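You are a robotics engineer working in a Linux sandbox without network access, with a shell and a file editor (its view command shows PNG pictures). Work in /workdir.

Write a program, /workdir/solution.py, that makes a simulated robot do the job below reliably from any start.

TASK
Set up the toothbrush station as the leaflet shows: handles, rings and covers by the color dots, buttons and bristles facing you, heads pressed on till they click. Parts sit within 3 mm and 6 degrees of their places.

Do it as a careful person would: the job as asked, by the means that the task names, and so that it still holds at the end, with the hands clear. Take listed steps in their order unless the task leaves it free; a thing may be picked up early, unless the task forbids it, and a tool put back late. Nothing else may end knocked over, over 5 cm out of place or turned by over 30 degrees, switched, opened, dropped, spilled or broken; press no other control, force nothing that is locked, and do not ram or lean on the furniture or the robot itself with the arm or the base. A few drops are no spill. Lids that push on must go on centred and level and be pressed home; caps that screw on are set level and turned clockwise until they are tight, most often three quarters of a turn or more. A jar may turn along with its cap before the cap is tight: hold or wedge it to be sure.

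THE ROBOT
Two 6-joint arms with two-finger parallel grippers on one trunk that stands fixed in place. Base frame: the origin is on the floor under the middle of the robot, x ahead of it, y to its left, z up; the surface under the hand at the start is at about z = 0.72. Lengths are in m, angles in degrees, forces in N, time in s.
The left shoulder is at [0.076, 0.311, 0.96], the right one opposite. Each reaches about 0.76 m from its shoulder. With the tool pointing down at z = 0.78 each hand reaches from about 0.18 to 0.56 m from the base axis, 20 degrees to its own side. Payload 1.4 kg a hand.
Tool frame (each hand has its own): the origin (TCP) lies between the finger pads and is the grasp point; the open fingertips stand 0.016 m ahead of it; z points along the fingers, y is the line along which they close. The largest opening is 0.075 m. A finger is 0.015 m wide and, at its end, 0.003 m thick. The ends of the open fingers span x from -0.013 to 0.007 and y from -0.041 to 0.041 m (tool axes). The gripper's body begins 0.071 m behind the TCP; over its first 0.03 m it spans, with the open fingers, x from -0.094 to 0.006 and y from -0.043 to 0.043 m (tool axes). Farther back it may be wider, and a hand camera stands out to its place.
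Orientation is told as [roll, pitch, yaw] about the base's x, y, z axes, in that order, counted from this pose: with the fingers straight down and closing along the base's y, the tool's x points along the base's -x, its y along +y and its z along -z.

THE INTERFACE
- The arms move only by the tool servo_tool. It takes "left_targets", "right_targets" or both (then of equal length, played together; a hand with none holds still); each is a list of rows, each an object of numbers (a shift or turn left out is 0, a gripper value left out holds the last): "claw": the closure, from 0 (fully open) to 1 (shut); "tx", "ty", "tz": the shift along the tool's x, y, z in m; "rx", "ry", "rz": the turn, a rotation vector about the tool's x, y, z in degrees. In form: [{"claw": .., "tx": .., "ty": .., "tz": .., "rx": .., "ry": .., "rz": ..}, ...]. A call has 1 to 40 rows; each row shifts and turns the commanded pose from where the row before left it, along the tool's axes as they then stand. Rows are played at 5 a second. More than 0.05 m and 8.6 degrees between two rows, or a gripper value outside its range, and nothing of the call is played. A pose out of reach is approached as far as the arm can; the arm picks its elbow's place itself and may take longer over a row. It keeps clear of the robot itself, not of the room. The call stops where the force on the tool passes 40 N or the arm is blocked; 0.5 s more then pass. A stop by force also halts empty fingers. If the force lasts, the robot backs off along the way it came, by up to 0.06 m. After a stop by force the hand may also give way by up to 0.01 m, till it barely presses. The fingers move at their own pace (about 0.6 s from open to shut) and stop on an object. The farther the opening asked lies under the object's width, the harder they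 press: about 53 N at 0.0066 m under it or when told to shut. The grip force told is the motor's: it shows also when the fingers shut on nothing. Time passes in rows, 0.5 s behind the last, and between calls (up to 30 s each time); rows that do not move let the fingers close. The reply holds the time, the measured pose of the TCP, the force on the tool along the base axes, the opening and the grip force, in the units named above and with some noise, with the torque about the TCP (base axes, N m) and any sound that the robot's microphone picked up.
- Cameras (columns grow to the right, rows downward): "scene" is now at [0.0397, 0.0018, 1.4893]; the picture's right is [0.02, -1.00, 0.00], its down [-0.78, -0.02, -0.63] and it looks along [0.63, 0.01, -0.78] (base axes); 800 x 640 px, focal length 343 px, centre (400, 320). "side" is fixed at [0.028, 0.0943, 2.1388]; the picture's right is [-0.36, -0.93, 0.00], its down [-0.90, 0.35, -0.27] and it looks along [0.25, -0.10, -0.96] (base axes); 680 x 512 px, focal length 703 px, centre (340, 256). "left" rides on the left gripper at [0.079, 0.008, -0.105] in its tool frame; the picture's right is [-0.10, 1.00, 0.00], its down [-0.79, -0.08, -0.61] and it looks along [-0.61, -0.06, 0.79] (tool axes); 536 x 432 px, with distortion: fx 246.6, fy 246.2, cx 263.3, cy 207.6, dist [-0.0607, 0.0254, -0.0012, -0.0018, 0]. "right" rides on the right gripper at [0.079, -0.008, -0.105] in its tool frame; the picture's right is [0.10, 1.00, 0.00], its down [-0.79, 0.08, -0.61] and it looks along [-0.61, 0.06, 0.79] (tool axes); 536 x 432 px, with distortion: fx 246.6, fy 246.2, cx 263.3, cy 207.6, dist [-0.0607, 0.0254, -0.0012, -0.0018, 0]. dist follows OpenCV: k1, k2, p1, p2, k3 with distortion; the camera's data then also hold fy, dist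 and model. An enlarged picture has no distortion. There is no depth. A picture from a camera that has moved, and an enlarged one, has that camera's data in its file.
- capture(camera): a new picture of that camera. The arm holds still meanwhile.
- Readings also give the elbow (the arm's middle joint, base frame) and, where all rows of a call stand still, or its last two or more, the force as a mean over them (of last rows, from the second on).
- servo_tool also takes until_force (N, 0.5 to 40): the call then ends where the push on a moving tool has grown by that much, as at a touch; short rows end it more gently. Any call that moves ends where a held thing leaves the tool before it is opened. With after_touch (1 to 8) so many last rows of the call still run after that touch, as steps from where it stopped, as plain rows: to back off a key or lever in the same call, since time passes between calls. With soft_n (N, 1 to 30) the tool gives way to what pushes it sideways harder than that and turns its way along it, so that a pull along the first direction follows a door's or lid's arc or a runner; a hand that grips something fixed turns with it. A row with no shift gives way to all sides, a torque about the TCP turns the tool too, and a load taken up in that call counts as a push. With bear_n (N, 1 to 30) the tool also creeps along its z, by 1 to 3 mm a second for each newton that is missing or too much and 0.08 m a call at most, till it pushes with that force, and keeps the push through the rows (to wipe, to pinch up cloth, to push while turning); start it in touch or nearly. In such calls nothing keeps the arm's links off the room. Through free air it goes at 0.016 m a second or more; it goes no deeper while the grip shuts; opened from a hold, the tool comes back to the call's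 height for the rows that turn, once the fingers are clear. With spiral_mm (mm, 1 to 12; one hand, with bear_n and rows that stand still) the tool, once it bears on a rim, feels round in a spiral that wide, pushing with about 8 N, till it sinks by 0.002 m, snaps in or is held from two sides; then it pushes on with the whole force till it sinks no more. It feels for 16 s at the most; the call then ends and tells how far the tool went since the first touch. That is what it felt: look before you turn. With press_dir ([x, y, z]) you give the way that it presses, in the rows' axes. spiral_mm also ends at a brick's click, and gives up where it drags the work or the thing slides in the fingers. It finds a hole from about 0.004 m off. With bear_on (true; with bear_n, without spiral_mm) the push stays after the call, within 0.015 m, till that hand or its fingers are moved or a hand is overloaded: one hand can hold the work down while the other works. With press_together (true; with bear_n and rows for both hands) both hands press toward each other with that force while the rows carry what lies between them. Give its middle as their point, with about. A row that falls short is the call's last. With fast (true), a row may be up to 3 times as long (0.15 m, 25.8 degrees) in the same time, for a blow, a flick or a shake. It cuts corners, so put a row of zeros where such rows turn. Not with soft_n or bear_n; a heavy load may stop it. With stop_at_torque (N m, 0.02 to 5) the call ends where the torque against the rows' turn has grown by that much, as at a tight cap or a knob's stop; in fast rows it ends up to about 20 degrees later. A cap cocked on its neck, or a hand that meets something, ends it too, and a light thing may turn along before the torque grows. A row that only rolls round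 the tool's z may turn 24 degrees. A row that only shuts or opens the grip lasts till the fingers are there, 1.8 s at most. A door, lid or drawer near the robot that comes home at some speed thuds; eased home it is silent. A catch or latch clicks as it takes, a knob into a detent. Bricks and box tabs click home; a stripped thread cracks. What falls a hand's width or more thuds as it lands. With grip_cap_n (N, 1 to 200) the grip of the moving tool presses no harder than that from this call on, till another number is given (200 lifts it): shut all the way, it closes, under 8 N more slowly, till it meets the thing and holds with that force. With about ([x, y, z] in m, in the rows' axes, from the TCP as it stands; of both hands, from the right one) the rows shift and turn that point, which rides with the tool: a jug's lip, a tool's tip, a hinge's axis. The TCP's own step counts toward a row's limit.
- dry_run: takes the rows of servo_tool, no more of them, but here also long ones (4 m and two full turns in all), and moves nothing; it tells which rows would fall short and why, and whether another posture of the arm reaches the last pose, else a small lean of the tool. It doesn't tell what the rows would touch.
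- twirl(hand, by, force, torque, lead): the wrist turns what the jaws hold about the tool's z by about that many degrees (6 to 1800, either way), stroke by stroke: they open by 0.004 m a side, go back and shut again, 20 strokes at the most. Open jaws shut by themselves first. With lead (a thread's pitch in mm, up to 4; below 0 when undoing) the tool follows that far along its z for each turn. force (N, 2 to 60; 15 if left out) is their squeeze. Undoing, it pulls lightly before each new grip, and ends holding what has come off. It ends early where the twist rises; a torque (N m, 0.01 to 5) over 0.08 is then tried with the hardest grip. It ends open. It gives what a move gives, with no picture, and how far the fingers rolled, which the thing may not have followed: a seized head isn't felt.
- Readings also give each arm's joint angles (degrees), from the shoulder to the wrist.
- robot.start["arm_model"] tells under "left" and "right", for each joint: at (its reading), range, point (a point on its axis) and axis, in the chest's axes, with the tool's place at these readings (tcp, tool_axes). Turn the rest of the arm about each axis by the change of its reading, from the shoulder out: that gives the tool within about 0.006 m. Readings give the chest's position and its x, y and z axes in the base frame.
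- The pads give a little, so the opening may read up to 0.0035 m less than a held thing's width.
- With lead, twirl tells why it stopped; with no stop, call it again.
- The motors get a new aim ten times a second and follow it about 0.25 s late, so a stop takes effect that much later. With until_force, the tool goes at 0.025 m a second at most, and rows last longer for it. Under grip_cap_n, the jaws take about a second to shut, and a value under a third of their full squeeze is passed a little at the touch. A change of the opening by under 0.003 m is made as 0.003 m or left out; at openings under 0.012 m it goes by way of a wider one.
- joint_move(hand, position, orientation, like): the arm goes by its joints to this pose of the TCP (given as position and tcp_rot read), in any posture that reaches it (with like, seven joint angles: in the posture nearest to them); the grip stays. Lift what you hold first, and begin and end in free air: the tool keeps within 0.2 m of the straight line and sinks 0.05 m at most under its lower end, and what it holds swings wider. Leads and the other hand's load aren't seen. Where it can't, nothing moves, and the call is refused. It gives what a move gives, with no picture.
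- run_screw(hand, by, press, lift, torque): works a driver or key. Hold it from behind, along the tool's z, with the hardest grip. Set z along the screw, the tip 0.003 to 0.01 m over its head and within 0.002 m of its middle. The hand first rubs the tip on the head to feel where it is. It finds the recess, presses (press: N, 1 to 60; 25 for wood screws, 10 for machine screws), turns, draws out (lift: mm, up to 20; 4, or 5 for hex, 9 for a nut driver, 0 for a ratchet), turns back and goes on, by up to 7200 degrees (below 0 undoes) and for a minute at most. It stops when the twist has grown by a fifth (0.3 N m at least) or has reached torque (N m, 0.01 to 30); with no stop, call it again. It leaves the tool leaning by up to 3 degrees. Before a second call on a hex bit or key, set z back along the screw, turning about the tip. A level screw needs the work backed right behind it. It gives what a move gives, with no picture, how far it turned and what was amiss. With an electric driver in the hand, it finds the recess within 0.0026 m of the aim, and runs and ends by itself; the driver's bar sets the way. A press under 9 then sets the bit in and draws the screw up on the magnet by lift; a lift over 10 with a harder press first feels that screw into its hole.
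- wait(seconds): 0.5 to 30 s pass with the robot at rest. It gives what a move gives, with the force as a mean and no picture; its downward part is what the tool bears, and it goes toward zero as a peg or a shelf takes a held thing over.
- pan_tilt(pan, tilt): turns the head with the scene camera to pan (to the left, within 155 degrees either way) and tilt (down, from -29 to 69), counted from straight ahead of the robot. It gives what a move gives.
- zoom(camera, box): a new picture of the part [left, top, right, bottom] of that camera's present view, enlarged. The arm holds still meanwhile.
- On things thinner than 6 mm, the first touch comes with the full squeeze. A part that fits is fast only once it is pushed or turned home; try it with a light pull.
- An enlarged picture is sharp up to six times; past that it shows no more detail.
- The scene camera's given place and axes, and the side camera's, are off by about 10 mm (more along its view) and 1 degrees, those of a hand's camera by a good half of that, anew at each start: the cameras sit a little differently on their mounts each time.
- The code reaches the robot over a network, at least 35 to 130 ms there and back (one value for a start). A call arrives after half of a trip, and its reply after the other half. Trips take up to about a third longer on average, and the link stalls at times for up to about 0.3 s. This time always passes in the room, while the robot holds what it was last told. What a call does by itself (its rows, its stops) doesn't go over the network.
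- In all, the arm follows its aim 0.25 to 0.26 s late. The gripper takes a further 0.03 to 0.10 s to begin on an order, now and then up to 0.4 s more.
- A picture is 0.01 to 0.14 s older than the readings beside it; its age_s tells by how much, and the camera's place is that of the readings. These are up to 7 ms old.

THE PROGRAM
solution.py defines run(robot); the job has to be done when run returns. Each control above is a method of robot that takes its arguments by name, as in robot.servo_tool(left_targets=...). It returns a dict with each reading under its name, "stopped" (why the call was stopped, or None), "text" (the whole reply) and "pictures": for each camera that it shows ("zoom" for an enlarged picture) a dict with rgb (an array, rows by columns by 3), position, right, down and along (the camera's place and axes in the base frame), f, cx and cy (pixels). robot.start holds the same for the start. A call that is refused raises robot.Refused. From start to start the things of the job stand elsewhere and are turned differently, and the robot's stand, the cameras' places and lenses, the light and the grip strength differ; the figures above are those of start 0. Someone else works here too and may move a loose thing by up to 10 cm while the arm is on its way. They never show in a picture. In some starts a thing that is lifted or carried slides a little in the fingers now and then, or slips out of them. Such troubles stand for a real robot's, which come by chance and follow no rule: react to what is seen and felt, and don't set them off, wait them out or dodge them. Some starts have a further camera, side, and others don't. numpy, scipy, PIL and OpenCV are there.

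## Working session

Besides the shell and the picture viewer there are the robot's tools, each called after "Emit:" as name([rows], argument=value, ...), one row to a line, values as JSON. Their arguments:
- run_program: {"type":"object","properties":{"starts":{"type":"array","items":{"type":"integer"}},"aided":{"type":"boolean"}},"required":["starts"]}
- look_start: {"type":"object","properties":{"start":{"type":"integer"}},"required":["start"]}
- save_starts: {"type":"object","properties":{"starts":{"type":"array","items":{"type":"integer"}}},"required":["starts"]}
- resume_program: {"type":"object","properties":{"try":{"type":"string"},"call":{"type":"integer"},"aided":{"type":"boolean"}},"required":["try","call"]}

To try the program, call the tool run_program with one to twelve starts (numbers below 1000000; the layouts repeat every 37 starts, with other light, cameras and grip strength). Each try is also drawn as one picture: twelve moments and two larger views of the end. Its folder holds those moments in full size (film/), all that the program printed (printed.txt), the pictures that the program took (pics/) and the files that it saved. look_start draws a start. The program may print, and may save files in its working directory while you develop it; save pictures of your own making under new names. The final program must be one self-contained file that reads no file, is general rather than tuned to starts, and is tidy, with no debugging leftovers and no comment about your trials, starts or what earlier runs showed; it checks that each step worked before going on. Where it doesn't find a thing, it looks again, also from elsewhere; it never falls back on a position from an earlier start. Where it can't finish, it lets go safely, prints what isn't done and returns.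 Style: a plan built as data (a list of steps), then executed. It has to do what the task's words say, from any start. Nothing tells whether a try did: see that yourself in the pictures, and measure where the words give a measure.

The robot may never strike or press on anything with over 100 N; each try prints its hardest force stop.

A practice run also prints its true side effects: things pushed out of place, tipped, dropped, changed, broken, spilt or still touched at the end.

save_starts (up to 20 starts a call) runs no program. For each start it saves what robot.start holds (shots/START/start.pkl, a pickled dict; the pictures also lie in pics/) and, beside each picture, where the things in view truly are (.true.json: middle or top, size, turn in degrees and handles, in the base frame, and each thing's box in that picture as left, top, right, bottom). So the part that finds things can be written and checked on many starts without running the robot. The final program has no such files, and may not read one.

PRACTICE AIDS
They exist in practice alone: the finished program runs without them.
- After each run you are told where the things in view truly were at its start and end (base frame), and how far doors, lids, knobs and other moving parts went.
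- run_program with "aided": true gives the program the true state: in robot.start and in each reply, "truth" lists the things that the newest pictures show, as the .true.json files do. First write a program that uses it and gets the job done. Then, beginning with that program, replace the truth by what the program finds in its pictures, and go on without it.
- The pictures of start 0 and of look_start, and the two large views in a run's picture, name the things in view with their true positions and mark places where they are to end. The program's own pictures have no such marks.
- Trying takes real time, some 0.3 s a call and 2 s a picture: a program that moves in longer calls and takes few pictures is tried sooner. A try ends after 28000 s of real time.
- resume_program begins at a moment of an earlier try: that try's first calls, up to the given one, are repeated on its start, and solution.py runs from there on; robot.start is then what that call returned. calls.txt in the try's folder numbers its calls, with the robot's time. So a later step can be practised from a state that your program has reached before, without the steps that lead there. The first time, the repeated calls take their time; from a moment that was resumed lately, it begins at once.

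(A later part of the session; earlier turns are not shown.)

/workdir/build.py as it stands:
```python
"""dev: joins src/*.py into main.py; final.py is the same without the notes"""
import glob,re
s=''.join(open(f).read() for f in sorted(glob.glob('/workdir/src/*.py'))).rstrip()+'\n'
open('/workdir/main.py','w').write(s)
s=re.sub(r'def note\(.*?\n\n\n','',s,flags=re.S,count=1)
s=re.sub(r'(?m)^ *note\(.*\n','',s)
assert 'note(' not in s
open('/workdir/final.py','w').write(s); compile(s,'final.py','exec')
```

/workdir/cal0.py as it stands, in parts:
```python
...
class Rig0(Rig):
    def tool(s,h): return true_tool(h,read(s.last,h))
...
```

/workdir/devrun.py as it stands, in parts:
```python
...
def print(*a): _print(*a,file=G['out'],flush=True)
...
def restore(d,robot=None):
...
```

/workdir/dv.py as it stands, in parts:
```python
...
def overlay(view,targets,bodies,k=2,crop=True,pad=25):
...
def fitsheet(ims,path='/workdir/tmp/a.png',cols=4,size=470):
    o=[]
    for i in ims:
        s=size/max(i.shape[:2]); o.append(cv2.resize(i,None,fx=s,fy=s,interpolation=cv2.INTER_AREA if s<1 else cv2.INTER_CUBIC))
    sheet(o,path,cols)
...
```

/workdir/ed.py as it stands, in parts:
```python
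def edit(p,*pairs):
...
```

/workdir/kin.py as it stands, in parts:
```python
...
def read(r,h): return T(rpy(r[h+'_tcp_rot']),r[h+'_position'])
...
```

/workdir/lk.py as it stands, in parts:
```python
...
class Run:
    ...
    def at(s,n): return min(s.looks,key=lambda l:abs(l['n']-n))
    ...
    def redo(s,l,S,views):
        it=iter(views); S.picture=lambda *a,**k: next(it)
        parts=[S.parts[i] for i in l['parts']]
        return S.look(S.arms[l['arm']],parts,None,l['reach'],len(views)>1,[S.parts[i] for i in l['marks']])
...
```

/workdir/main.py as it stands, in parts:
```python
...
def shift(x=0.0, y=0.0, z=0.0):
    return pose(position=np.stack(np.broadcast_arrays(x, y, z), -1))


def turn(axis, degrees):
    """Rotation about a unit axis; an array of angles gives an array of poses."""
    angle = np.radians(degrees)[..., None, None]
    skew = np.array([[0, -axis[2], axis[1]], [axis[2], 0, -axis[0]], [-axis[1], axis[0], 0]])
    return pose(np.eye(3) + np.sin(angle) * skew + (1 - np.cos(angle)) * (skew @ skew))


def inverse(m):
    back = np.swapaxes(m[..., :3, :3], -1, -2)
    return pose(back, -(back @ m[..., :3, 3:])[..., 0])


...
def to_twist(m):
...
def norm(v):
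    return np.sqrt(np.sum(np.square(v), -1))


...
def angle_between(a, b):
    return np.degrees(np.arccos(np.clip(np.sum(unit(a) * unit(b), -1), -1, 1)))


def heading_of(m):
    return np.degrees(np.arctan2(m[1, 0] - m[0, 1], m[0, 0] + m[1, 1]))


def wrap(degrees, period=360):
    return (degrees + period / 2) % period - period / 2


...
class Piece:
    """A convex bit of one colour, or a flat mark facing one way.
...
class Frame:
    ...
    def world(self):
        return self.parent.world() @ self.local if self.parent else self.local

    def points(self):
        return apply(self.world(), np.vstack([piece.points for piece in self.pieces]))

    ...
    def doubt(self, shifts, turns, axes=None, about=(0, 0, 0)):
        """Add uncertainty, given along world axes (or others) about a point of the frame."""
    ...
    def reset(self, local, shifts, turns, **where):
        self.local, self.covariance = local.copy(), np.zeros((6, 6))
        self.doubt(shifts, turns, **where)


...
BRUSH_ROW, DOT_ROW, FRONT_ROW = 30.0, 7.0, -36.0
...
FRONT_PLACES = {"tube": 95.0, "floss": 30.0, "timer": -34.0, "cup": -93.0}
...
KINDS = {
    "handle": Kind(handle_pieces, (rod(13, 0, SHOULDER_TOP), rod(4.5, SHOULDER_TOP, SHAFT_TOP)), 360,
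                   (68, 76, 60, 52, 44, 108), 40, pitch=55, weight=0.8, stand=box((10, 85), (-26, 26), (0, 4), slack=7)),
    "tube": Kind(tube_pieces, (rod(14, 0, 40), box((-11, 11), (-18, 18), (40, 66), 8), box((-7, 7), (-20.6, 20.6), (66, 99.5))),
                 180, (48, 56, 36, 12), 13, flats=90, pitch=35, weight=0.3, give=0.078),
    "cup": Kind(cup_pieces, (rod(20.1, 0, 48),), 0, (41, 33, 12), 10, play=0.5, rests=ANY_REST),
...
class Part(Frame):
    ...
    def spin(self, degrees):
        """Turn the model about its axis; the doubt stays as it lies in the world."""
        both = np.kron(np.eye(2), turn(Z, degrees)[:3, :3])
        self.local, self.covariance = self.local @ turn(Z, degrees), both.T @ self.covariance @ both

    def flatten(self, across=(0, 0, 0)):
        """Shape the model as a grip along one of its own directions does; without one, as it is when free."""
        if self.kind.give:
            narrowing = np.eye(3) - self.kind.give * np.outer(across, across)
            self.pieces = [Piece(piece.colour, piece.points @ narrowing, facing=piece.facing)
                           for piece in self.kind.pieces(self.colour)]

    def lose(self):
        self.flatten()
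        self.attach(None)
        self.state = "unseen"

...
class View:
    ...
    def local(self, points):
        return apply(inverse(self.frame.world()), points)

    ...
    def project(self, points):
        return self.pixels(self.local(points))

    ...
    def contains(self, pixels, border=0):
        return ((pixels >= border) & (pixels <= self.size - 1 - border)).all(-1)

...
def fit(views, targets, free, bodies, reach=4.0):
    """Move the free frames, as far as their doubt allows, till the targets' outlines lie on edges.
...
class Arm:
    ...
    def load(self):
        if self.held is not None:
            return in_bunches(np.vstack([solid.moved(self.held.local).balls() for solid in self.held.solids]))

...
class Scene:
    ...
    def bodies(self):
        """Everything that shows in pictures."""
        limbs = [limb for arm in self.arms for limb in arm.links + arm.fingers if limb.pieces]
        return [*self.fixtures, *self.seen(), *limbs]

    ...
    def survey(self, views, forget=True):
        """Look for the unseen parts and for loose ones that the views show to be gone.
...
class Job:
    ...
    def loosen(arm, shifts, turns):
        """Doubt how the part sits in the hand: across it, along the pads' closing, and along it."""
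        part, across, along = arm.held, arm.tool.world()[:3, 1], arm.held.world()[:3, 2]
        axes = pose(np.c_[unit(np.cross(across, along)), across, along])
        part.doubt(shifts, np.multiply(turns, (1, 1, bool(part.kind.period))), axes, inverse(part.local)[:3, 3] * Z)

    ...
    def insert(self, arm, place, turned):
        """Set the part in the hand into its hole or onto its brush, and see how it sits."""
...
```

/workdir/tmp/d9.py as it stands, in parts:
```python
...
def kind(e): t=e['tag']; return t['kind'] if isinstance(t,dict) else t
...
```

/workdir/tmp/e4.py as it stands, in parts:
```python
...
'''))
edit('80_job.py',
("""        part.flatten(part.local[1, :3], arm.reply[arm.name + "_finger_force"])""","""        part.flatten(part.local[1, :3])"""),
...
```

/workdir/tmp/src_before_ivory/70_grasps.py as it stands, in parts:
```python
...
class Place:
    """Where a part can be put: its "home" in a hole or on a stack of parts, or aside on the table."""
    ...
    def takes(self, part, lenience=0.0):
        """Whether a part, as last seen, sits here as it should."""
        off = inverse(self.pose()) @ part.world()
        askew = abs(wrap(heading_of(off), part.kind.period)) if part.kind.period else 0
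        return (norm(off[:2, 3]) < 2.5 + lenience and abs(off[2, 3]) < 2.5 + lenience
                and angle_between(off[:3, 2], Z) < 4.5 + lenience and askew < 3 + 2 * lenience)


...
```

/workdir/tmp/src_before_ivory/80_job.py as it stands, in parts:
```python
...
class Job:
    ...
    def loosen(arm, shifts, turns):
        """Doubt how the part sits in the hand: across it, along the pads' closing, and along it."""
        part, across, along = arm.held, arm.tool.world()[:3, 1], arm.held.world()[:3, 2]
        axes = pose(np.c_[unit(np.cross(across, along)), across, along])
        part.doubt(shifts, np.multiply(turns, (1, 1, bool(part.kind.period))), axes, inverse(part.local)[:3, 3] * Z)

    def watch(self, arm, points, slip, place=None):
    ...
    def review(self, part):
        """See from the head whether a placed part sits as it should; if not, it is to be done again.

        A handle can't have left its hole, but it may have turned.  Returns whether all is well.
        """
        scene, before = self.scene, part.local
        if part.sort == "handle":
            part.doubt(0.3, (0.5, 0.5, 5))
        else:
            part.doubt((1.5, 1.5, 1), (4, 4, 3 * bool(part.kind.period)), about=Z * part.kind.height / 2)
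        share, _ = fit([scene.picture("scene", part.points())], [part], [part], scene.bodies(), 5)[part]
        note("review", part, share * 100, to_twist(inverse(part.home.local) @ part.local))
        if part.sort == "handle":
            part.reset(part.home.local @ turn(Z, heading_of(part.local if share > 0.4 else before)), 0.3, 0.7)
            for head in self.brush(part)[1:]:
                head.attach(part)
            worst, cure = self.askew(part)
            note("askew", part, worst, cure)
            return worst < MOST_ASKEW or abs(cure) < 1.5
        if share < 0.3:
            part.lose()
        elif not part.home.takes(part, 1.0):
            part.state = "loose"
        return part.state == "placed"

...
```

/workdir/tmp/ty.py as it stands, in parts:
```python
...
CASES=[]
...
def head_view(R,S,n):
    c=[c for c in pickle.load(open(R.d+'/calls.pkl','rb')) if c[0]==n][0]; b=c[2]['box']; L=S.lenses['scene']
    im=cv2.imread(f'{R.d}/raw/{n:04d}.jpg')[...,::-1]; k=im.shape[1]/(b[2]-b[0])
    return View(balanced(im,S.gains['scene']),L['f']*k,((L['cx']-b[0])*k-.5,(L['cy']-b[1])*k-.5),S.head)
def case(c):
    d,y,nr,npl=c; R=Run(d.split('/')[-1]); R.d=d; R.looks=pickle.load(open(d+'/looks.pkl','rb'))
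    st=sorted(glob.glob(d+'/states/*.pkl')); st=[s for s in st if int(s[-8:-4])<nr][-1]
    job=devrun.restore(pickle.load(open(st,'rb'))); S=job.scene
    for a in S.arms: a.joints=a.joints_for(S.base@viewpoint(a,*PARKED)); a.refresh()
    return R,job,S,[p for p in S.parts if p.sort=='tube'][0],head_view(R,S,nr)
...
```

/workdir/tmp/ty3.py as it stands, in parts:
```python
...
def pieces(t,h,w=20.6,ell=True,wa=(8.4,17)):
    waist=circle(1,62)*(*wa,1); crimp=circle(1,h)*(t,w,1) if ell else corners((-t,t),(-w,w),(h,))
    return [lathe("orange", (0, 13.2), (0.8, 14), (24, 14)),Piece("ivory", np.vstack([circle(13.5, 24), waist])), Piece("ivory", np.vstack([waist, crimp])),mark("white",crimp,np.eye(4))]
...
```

View /workdir/tmp/a.png

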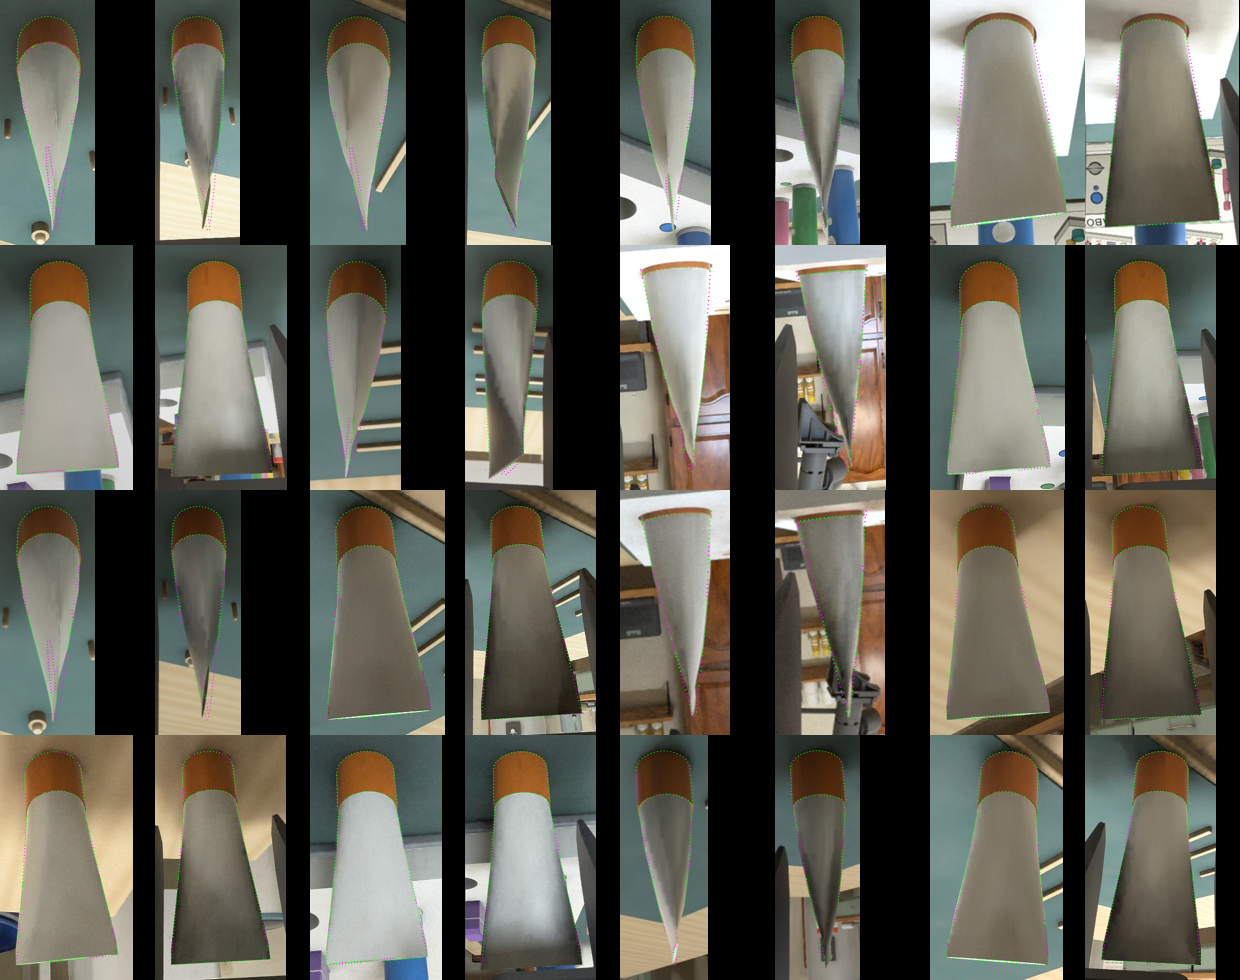

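```bash
cd /workdir && cat > tmp/ty7.py <<'E'
import sys,os,time; sys.path.insert(0,'/workdir')
from lk import *
import main as m
m.note=lambda *a:0
ims=[];E=[]
for d in sorted(sum([glob.glob(f'/workdir/runs/{p}*') for p in sys.argv[1:]],[])):
    if not os.path.exists(d+'/looks.pkl'): continue
    R=Run(d.split('/')[-1]+'/'); R.d=d; R.looks=pickle.load(open(d+'/looks.pkl','rb')); l=R.looks[0]; job,S,views=R.load(l); t0=time.time()
    p=[p for p in S.parts if p.sort=='tube'][0]; t=l['truth']['small toothpaste tube']; true=t['yaw']+90+heading_of(S.base)
    err=lambda: wrap(true-heading_of(p.local),180)
    old=err(); p.lose(); S.survey(views); new=err(); at=p.local.copy(); out=[]
    if p.state=='unseen': print(d,'UNSEEN'); continue
    for y in (-12,-6,0,6,12):
        p.reset(at@turn(Z,y),(2,2,.5),(.5,.5,5)); s=fit(views,[p],[p],S.bodies(),4)[p][0]; out.append((s,err(),p.local))
    s,best,p.local=max(out,key=lambda o:o[0]); E.append((old,new,best))
    print(d.split('/')[-1],p.local[:2,3].round(),'yaw %.0f old %.1f new %.1f multi %.1f'%(wrap(true,180),old,new,best),' '.join('%.2f/%.1f'%o[:2] for o in out),flush=True)
    v=max(views,key=lambda v:v.contains(v.project(p.points())).mean()); ims.append(overlay(v,[p],S.bodies(),k=4,crop=True,pad=10))
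print(np.mean(E,0),np.std(E,0)); fitsheet(ims[:32],cols=8,size=245)
E
python tmp/ty7.py 018 019 024 026
```

```text
018_start1 [ 55. 180.] yaw -66 old -7.2 new 0.4 multi 0.8 0.66/11.1 0.83/3.8 0.91/0.8 0.77/-3.1 0.71/-7.5
018_start10 [163. 274.] yaw 80 old -0.7 new -0.4 multi 0.1 0.84/2.9 0.95/0.1 0.92/-0.0 0.91/-2.4 0.83/-4.6
018_start2 [-78. 217.] yaw -57 old 4.7 new 0.5 multi 0.5 0.77/6.3 0.89/0.5 0.89/0.4 0.77/-4.2 0.69/-8.8
018_start3 [-64. 201.] yaw 37 old 0.4 new 0.6 multi 0.6 0.86/5.9 0.97/0.6 0.96/0.5 0.96/0.5 0.82/-3.8
018_start4 [ 32. 195.] yaw 74 old -1.4 new -0.9 multi -1.0 0.82/2.5 0.95/-0.8 0.95/-0.9 0.95/-1.0 0.75/-5.8
018_start5 [ -6. 224.] yaw -53 old -9.1 new -1.4 multi 1.7 0.74/8.4 0.88/1.7 0.87/-1.3 0.76/-5.7 0.69/-15.0
018_start6 [ 49. 207.] yaw 78 old -0.4 new -0.3 multi -0.3 0.97/0.4 0.98/-0.2 0.98/-0.3 0.98/-0.4 0.58/-12.7
018_start7 [-22. 224.] yaw -14 old 0.8 new 0.7 multi 0.7 0.78/5.4 0.95/0.7 0.95/0.7 0.93/0.6 0.81/-3.1
019_start11 [-74. 201.] yaw -24 old 0.4 new 0.1 multi 0.1 0.76/6.1 0.97/0.1 0.97/0.1 0.97/0.1 0.88/-2.2
019_start37 [-61. 211.] yaw -78 old 1.2 new 0.8 multi 5.8 0.90/5.8 0.87/5.2 0.86/0.9 0.87/-3.3 0.76/-4.5
019_start38 [ 55. 180.] yaw -65 old -7.7 new -1.2 multi -1.2 0.80/5.2 0.82/4.7 0.83/-1.2 0.77/-3.2 0.64/-12.2
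019_start8 [-85. 197.] yaw 38 old 0.7 new 0.6 multi 0.7 0.86/4.7 0.94/0.7 0.93/0.6 0.92/0.5 0.84/-3.4
019_start9 [-82. 190.] yaw 41 old 0.7 new 0.8 multi 0.7 0.82/5.9 0.94/0.7 0.94/0.6 0.94/0.7 0.80/-3.8
024_start10 [163. 274.] yaw 80 old -0.7 new -0.4 multi -4.1 0.81/3.2 0.92/0.0 0.90/-0.1 0.91/-2.3 0.93/-4.1
024_start12 [ 17. 210.] yaw -27 old 0.2 new 0.2 multi -0.4 0.70/7.9 0.85/0.2 0.87/0.2 0.90/-0.4 0.68/-8.6
024_start13 [ -6. 203.] yaw -83 old 1.3 new 0.6 multi -3.3 0.82/8.1 0.80/2.8 0.84/0.2 0.86/-3.3 0.83/-3.8
024_start14 [ 16. 181.] yaw -89 old -0.1 new 0.6 multi 0.7 0.80/5.3 0.94/0.7 0.94/0.6 0.94/0.7 0.92/0.3
024_start5 [ -6. 224.] yaw -53 old -9.1 new -1.6 multi -1.6 0.70/7.9 0.81/3.3 0.86/-1.6 0.85/-3.3 0.73/-14.4
024_start8 [-85. 197.] yaw 38 old 0.6 new 0.6 multi 0.6 0.87/4.5 0.94/0.6 0.94/0.6 0.92/0.5 0.81/-3.3
026_start15 [-84. 190.] yaw 61 old 0.3 new 0.0 multi 0.1 0.86/3.6 0.95/0.1 0.93/-0.0 0.92/-0.1 0.88/-3.3
026_start16 [-81. 200.] yaw 5 old 1.0 new 0.9 multi 0.9 0.79/6.5 0.98/0.9 0.98/0.9 0.98/0.8 0.86/-1.9
026_start17 [-34. 205.] yaw -44 old 2.0 new 0.7 multi 0.6 0.88/3.4 0.87/3.9 0.91/0.6 0.81/-2.1 0.82/-7.2
026_start18 [  9. 219.] yaw -65 old -7.6 new -1.8 multi 0.2 0.70/5.7 0.86/1.7 0.88/0.2 0.86/-2.1 0.65/-13.6
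026_start19 [-15. 193.] yaw 76 old 0.6 new 0.9 multi 1.1 0.96/1.1 0.96/1.0 0.96/0.9 0.96/0.9 0.96/0.9
026_start50 [ -6. 203.] yaw -83 old 0.3 new 0.2 multi 0.0 0.79/7.1 0.80/3.7 0.86/0.0 0.79/-4.5 0.79/-4.5
[-1.16  0.05  0.16] [3.67 0.82 1.73]
```

```bash
cd /workdir && python tmp/rv.py 018 019 024 026 | cut -c1-200; python - <<'E'
from ed import edit
edit('80_job.py',('''        """Doubt how the part sits in the hand: across it, along the pads' closing, and along it."""
''','''        """Doubt how the part sits in the hand: across it, along the pads' closing, and along it.

        The tube's turn shows only at its crimp, which the hand hides; so that stays as it was taken.
        """
'''),('''        part.doubt(shifts, np.multiply(turns, (1, 1, bool(part.kind.period))), axes, inverse(part.local)[:3, 3] * Z)
''','''        turn_shows = part.kind.period > 0 and part.sort != "tube"
        part.doubt(shifts, np.multiply(turns, (1, 1, turn_shows)), axes, inverse(part.local)[:3, 3] * Z)
'''),('''(4, 4, 3 * bool(part.kind.period)), about''','''(4, 4, 5 * bool(part.kind.period)), about'''))
edit('70_grasps.py',('askew < 3 + 2 * lenience','askew < 3 + 1.5 * lenience'))
E
python build.py; cat > tmp/ty8.py <<'E'
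import sys; sys.path.insert(0,'/workdir/tmp')
from ty import *
for c in CASES:
    R,job,S,p,v=case(c); t=open(c[0]+'/log.txt').read().split('TWIST')[0]; out=[]
    for sort in ('tube','floss','cup','timer'):
        n=int(re.findall(r'(\d+) +\d+s review '+sort,t)[-1]); v=head_view(R,S,n); p=[p for p in S.parts if p.sort==sort][0]
        p.home=Place(shift(FRONT_ROW,FRONT_PLACES[sort],-22)); p.reset(p.home.local,.3,.7); p.state='placed'; S.picture=lambda *a,**k:v
        ok=job.review(p); e=to_twist(inverse(p.home.local)@p.local); out.append('%s %s d%.1f t%.1f y%.1f'%(sort,'ok' if ok else 'REDO',norm(e[:3]),norm(e[3:5]),e[5]))
    print(c[0][-11:],c[1],' | '.join(out))
E
python tmp/ty8.py
```

```text
tube 22 true tilt [22] review tilt err sd 1.0 max 2.7
 true/review/placed -4/-0.2/0.2 4/0.1/-0.1 5/1.6/1.7 13/0.4/0.3 -3/-3.2/-2.8 -7/1.6/0.8 -5/-1.5/-1.3 0/0.1/0.0 -4/1.1/1.1 1/0.7/0.5 -1/-2.9/-2.9 0/1.8/0.4 2/1.5/1.1 -1/0.0/-1.2 -1/-0.5/-0.4 0/-0.2/0.6
cup 23 true tilt [23] review tilt err sd 0.3 max 0.6
floss 23 true tilt [23] review tilt err sd 2.3 max 4.9
 yaw true sd 0.5 max 1; review err sd 0.7
timer 23 true tilt [23] review tilt err sd 1.3 max 2.0
cover 92 true tilt [85, 3, 3, 0, 0, 0, 0, 0, 0, 0, 0, 0, 0, 0, 0, 0, 0, 0, 0, 0, 0, 0, 0, 0, 0, 0, 0, 0, 0, 0, 0, 0, 0, 0, 0, 0, 0, 0, 0, 0, 0, 0, 0, 0, 0, 0, 0, 0, 0, 0, 0, 0, 0, 0, 0, 0, 0, 0, 0, 0,
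 true/review/placed 90/2.9/0.2 2/1.2/3.5
handle 64 true tilt [64] review tilt err sd 0.3 max 0.6
 yaw true sd 1.3 max 3; review err sd 0.6
/018_start1 -4.0 tube ok d0.6 t0.1 y-4.4 | floss ok d0.6 t0.3 y0.0 | cup ok d1.1 t0.4 y-0.0 | timer ok d0.3 t0.4 y0.0
/018_start2 4.0 tube ok d0.5 t0.1 y3.8 | floss ok d0.4 t1.0 y0.6 | cup ok d0.9 t0.5 y-0.1 | timer ok d1.8 t1.1 y-0.0
/018_start3 5.0 tube REDO d0.5 t0.2 y5.4 | floss ok d2.1 t2.3 y-0.7 | cup ok d0.9 t0.4 y0.1 | timer ok d1.8 t1.1 y-0.0
/018_start4 13.0 tube REDO d0.8 t0.2 y13.1 | floss ok d0.8 t0.3 y0.0 | cup ok d0.7 t0.2 y0.0 | timer ok d1.7 t1.2 y-0.0
/018_start6 -3.0 tube ok d0.4 t0.2 y-3.5 | floss ok d0.7 t1.1 y-0.7 | cup ok d0.7 t0.4 y-0.0 | timer ok d1.5 t1.4 y0.0
/018_start7 -7.0 tube REDO d0.5 t0.2 y-6.5 | floss ok d0.6 t0.3 y-0.8 | cup ok d0.7 t0.5 y-0.0 | timer ok d2.1 t1.3 y-0.0
019_start11 -5.0 tube REDO d0.5 t0.2 y-4.6 | floss ok d0.7 t1.4 y-0.8 | cup ok d0.9 t0.3 y0.1 | timer ok d1.4 t1.5 y0.0
019_start37 0.0 tube ok d0.5 t0.2 y0.5 | floss ok d0.3 t0.9 y-0.4 | cup ok d0.7 t0.4 y-0.0 | timer ok d1.8 t1.9 y0.0
019_start38 -4.0 tube ok d0.5 t0.1 y-3.6 | floss ok d0.4 t1.0 y1.3 | cup ok d0.9 t0.5 y0.0 | timer ok d1.1 t0.5 y-0.0
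/019_start9 1.0 tube ok d0.6 t0.2 y0.5 | floss ok d0.4 t0.2 y-0.1 | cup ok d0.8 t0.4 y0.0 | timer ok d0.9 t1.3 y0.0
024_start10 -1.0 tube ok d0.6 t0.2 y-1.1 | floss ok d1.0 t1.2 y-0.2 | cup ok d0.8 t0.4 y0.0 | timer ok d1.4 t1.3 y0.0
024_start12 0.0 tube ok d0.3 t0.2 y0.6 | floss ok d0.3 t0.7 y-0.2 | cup ok d0.5 t0.3 y0.0 | timer ok d1.0 t1.2 y0.0
024_start13 2.0 tube ok d0.6 t0.2 y1.8 | floss ok d0.7 t2.5 y0.6 | cup ok d0.7 t0.4 y-0.1 | timer ok d2.2 t1.5 y0.0
024_start14 -1.0 tube ok d0.6 t0.3 y-1.0 | floss ok d1.1 t2.1 y-0.5 | cup ok d0.9 t0.5 y0.1 | timer ok d1.6 t1.5 y-0.0
/024_start5 -1.0 tube ok d0.1 t0.2 y-0.7 | floss ok d1.2 t2.5 y-0.3 | cup ok d0.8 t0.3 y0.1 | timer ok d0.8 t1.0 y-0.0
/024_start8 0.0 tube ok d0.5 t0.1 y0.2 | floss ok d0.3 t0.3 y-0.1 | cup ok d0.8 t0.2 y0.2 | timer ok d1.8 t1.6 y-0.0
026_start15 1.0 tube ok d0.1 t0.1 y1.1 | floss ok d0.8 t1.3 y0.7 | cup ok d0.9 t0.4 y0.1 | timer ok d0.2 t0.2 y0.0
026_start16 2.0 tube ok d0.1 t0.1 y2.3 | floss ok d0.6 t0.2 y-0.2 | cup ok d0.8 t0.4 y-0.0 | timer ok d0.7 t0.4 y0.0
026_start17 -2.0 tube ok d0.3 t0.2 y-2.1 | floss ok d0.6 t1.2 y-0.3 | cup ok d0.7 t0.4 y-0.0 | timer ok d1.1 t0.7 y0.0
026_start18 4.0 tube ok d0.1 t0.2 y3.8 | floss ok d0.2 t0.9 y-0.3 | cup ok d0.9 t0.2 y-0.1 | timer ok d2.0 t1.3 y-0.0
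026_start19 2.0 tube ok d0.4 t0.1 y2.1 | floss ok d2.0 t3.1 y1.3 | cup ok d0.8 t0.4 y-0.0 | timer ok d1.3 t1.6 y-0.0
026_start50 1.0 tube ok d0.8 t0.3 y0.9 | floss ok d0.6 t1.8 y0.3 | cup ok d0.6 t0.5 y0.0 | timer ok d1.6 t1.5 y-0.0
```

```bash
cd /workdir && cat > tmp/ty9.py <<'E'
import sys; sys.path.insert(0,'/workdir/tmp')
from ty import *
import dataclasses
E=[]
new=KINDS['tube']
def oldp(_): return [Piece('white' if p.colour=='ivory' else p.colour,p.points) for p in new.pieces(None)[:3]]
old=dataclasses.replace(new,pieces=oldp)
for c in CASES:
    d,y,nr,npl=c; R=Run(d.split('/')[-1]); R.d=d; R.looks=pickle.load(open(d+'/looks.pkl','rb'))
    S=devrun.restore(R.looks[0]['state']).scene; it=[p.sort for p in S.parts].index('tube')
    Ls=[l for l in R.looks if l['kind']=='look' and l['parts'][0]==it and l['n']<=npl]
    k=max(i for i,l in enumerate(Ls[:-1]) if l['state']['parts'][it][1]!='held')
    Ls=Ls[k+1:-1]; res=[]
    for kind in (old,new):
        carry=None
        for l in Ls:
            job,S,views=R.load(l); p=S.parts[it]; p.kind=kind; arm=S.arms[l['arm']]
            if carry is not None:
                slip=(l['reach']-3)/2; p.local,p.covariance=carry; job.loosen(arm,np.multiply(slip,(1,.3,1)),np.multiply(slip,(.4,2,.7)))
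            else:
                t=l['truth']['small toothpaste tube']; p.spin(wrap(t['yaw']+90+heading_of(S.base)-heading_of(p.world()),180)); p.reset(p.local,0,0); job.loosen(arm,(1.5,.45,1.5),(3,3,5))
            p.flatten(p.local[1,:3]); r=R.redo(l,S,views); carry=p.local,p.covariance
        off=inverse(shift(FRONT_ROW,95,0))@p.world(); T=arm.tool.world(); ey=T[:3,1]; ex=np.cross(ey,Z)
        res.append((off[:3,3]@ex,off[:3,3]@ey,off[2,3],angle_between(off[:3,2],Z),r))
    E.append(res); print(d[-11:],np.round(res,1).tolist())
print(np.mean(E,0),np.std(E,0),np.std(np.diff(E,axis=1),0))
E
python tmp/ty9.py
```

```text
/018_start1 [[0.3, -1.6, -1.4, 2.0, 0.8], [0.3, -1.6, -1.4, 2.0, 0.9]]
/018_start2 [[0.2, -1.5, -1.7, 1.3, 0.8], [0.2, -1.5, -1.7, 1.3, 0.8]]
/018_start3 [[-0.5, -1.2, -3.1, 0.7, 0.8], [-0.5, -1.2, -3.1, 0.6, 0.8]]
/018_start4 [[3.3, 1.0, -5.8, 1.9, 0.8], [3.3, 1.0, -5.9, 1.9, 0.8]]
/018_start6 [[0.4, 1.2, -1.8, 0.3, 0.8], [1.6, 1.1, -3.3, 1.3, 1.0]]
/018_start7 [[-0.2, 1.5, -2.2, 1.3, 0.8], [-0.3, 1.5, -2.2, 1.5, 0.8]]
019_start11 [[-0.7, -0.6, -3.3, 0.6, 0.8], [-0.8, -0.7, -3.4, 1.0, 0.8]]
019_start37 [[-0.5, 1.0, -2.5, 0.8, 0.9], [-0.4, 1.0, -2.6, 0.8, 0.9]]
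019_start38 [[-0.1, -1.2, -4.0, 0.5, 0.8], [-0.1, -1.3, -4.1, 0.6, 0.9]]
/019_start9 [[-0.5, 1.1, -3.4, 1.6, 0.9], [-0.5, 1.0, -3.5, 1.7, 0.9]]
024_start10 [[0.1, -0.9, -3.2, 1.5, 0.7], [-0.3, -1.0, -3.4, 1.0, 0.7]]
024_start12 [[-0.5, 0.3, -2.9, 0.8, 0.9], [-0.5, 0.3, -2.9, 0.8, 0.8]]
024_start13 [[-0.5, 0.9, -3.0, 0.6, 0.9], [-0.5, 0.9, -3.1, 0.7, 0.9]]
024_start14 [[-0.3, 0.7, -3.0, 0.4, 0.8], [-0.3, 0.6, -3.0, 0.5, 0.7]]
/024_start5 [[-0.4, -1.2, -2.6, 1.0, 0.8], [-0.4, -1.2, -2.6, 1.0, 0.8]]
/024_start8 [[0.4, -1.0, -2.8, 1.0, 0.8], [0.5, -1.0, -2.8, 1.0, 0.8]]
026_start15 [[-0.7, -0.5, -4.9, 1.5, 0.8], [-0.6, -0.5, -4.9, 1.5, 0.8]]
026_start16 [[-0.6, -0.6, -4.2, 1.4, 0.8], [-0.7, -0.6, -4.3, 1.7, 0.8]]
026_start17 [[0.4, 0.9, -2.3, 1.4, 0.8], [0.4, 0.9, -2.3, 1.3, 0.8]]
026_start18 [[-0.5, -0.9, -2.3, 1.1, 0.8], [-0.5, -0.9, -2.3, 1.0, 0.8]]
026_start19 [[-0.1, 0.8, -3.4, 1.7, 0.9], [0.1, 0.7, -3.5, 1.6, 1.0]]
026_start50 [[0.4, 0.8, -3.1, 0.8, 0.9], [0.4, 0.8, -3.1, 0.8, 0.9]]
[[-0.03 -0.06 -3.03  1.1   0.84]
 [ 0.02 -0.07 -3.14  1.16  0.83]] [[0.81 1.02 1.01 0.48 0.05]
 [0.9  1.02 0.99 0.43 0.07]] [[0.28 0.03 0.31 0.27 0.05]]
```

```bash
cd /workdir && cat solution.py && sed -n 120,175p devrun.py && cat sm.py
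```

```text
import sys; sys.path.insert(0,'/workdir')
import devrun
def run(robot): devrun.whole(robot)
    print('HEADS','; '.join(out))
def final():
    S=G['job'].scene; spy=G['spy']; T={}
    if not spy.truth: return
    for y in BRUSH_PLACES:
        S.picture('scene',np.array([[BRUSH_ROW,y,135.]]))
        for t in spy.last: T[t['name'],round(t['centre'][1]*20) if 'head' in t['name'] and 'brush head' in t['name'] else 0]=t
    S.picture('scene',S.station.points())
    for t in spy.last: T.setdefault((t['name'],0),t) if 'brush head' not in t['name'] else 0
    print('FINAL','; '.join(f"{n.split()[0]} {n.split()[-1]} z{t['centre'][2]*1e3:.0f} y{t['yaw']+90:.0f} t{t['tilt']}" for (n,_),t in sorted(T.items(),key=lambda kv:kv[0][0].split()[-1])))
def is_start(robot,ns):
    return any(os.path.exists(f'/workdir/shots/{n}/start.pkl') and abs(np.subtract(*[r['left_position']+r['right_position'] for r in (pickle.load(open(f'/workdir/shots/{n}/start.pkl','rb')),robot.start)])).max()<.002 for n in ns)
def twist(job):
    """turn the handles wrong on purpose, then let the check put them right"""
    H=[p for p in job.scene.parts if p.sort=='handle']; print('TWIST')
    for p,by in zip(H,(7,-7,9,-9)):
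        job.askew=lambda h:(9,by)
        with attempt(job,p): job.straighten(p)
    del job.askew; clear_away(job); final()
    Check(H+[p for p in job.scene.parts if p.sort=='cover']).carry_out(job); final()
def whole(robot,state=None,extra=None):
    """main.run with logging; with a state it goes on from there"""
    job=begin(robot,state); m.Job=lambda r:job
    if state: job.prepare=lambda:None
    co,cc=Move.carry_out,Check.carry_out
    def carry_out(step,j):
        if step.part.state!='placed': save(f(step.part)+(' aside' if step.home is None else ''))
        co(step,j)
    def check(step,j):
        save('check'); cc(step,j)
        if [p for p in j.scene.parts if p.sort=='head' and p.state=='placed'] and not [p for p in j.scene.parts if p.sort=='cover' and p.touched]: heads()
    Move.carry_out=carry_out; Check.carry_out=check; m.print=lambda t: None if t.startswith('Working') else _print(t)
    try: m.run(G['spy']); final(); extra and extra(job)
    except Exception: print(traceback.format_exc()); _print('CRASH',traceback.format_exc()[-400:])
    finally: end()
"""dev: summary of runs: python sm.py PREFIX..."""
import sys,glob,re
for pre in sys.argv[1:]:
  for d in sorted(glob.glob(f'/workdir/runs/{pre}*')):
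    out=[];prev=None;last=''
    try: L=open(d+'/log.txt').read().split('\n')
    except OSError: continue
    for i,l in enumerate(L):
        l=re.sub(r' +',' ',l).strip(); k=re.match(r'(\d+) \d+s (.*)',l); n,t=k.groups() if k else('',l)
        if t.startswith('placed'):
            name=re.match(r'placed (.*?) \[',t).group(1)
            if name==last: out.append(f'{n} AGAIN {name} after {lastv}')
            last,lastv=name,t[t.index('['):]; continue
        if t.startswith('review'):
            v=[float(x) for x in re.findall(r'-?[\d.]+',t)]
            if v[0]>55 and max(map(abs,v[1:4]))<2.2 and max(map(abs,v[4:6]))<3.5: continue
        elif t.startswith('put'):
            if ' home ' in t: continue
            t=re.sub(r'\.0\b','',t)
        elif t.startswith('EVENT'):
            if 'heard: snap stopped: None' in t: continue
        elif t.startswith('FINAL'):
            P=[x.split() for x in t[6:].split('; ')]
            t='FINAL '+' '.join(p[1][:2]+':'+p[3][1:]+('/'+p[4] if int(p[4][1:])>2 else '')+(p[2] if p[1]=='head' and p[2]!='z902' else '') if p[1] in('handle','head','case') else p[0]+p[1][:3]+'/'+p[4] for p in P if len(p)==5 and (p[1] in('handle','head','case') or int(p[4][1:])>2))
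        elif not re.match(r'TROUBLE|HEADS|astray|SURVEY|REFUSED|Traceback|\w*Error|cpu',t): continue
        if t!=prev: out.append(f'{n} {t[:150]}')
        prev=t
    print('==',d.split('/')[-1]); print('\n'.join(out[:22]+(['...']+out[-3:] if len(out)>25 else out[22:])))
```

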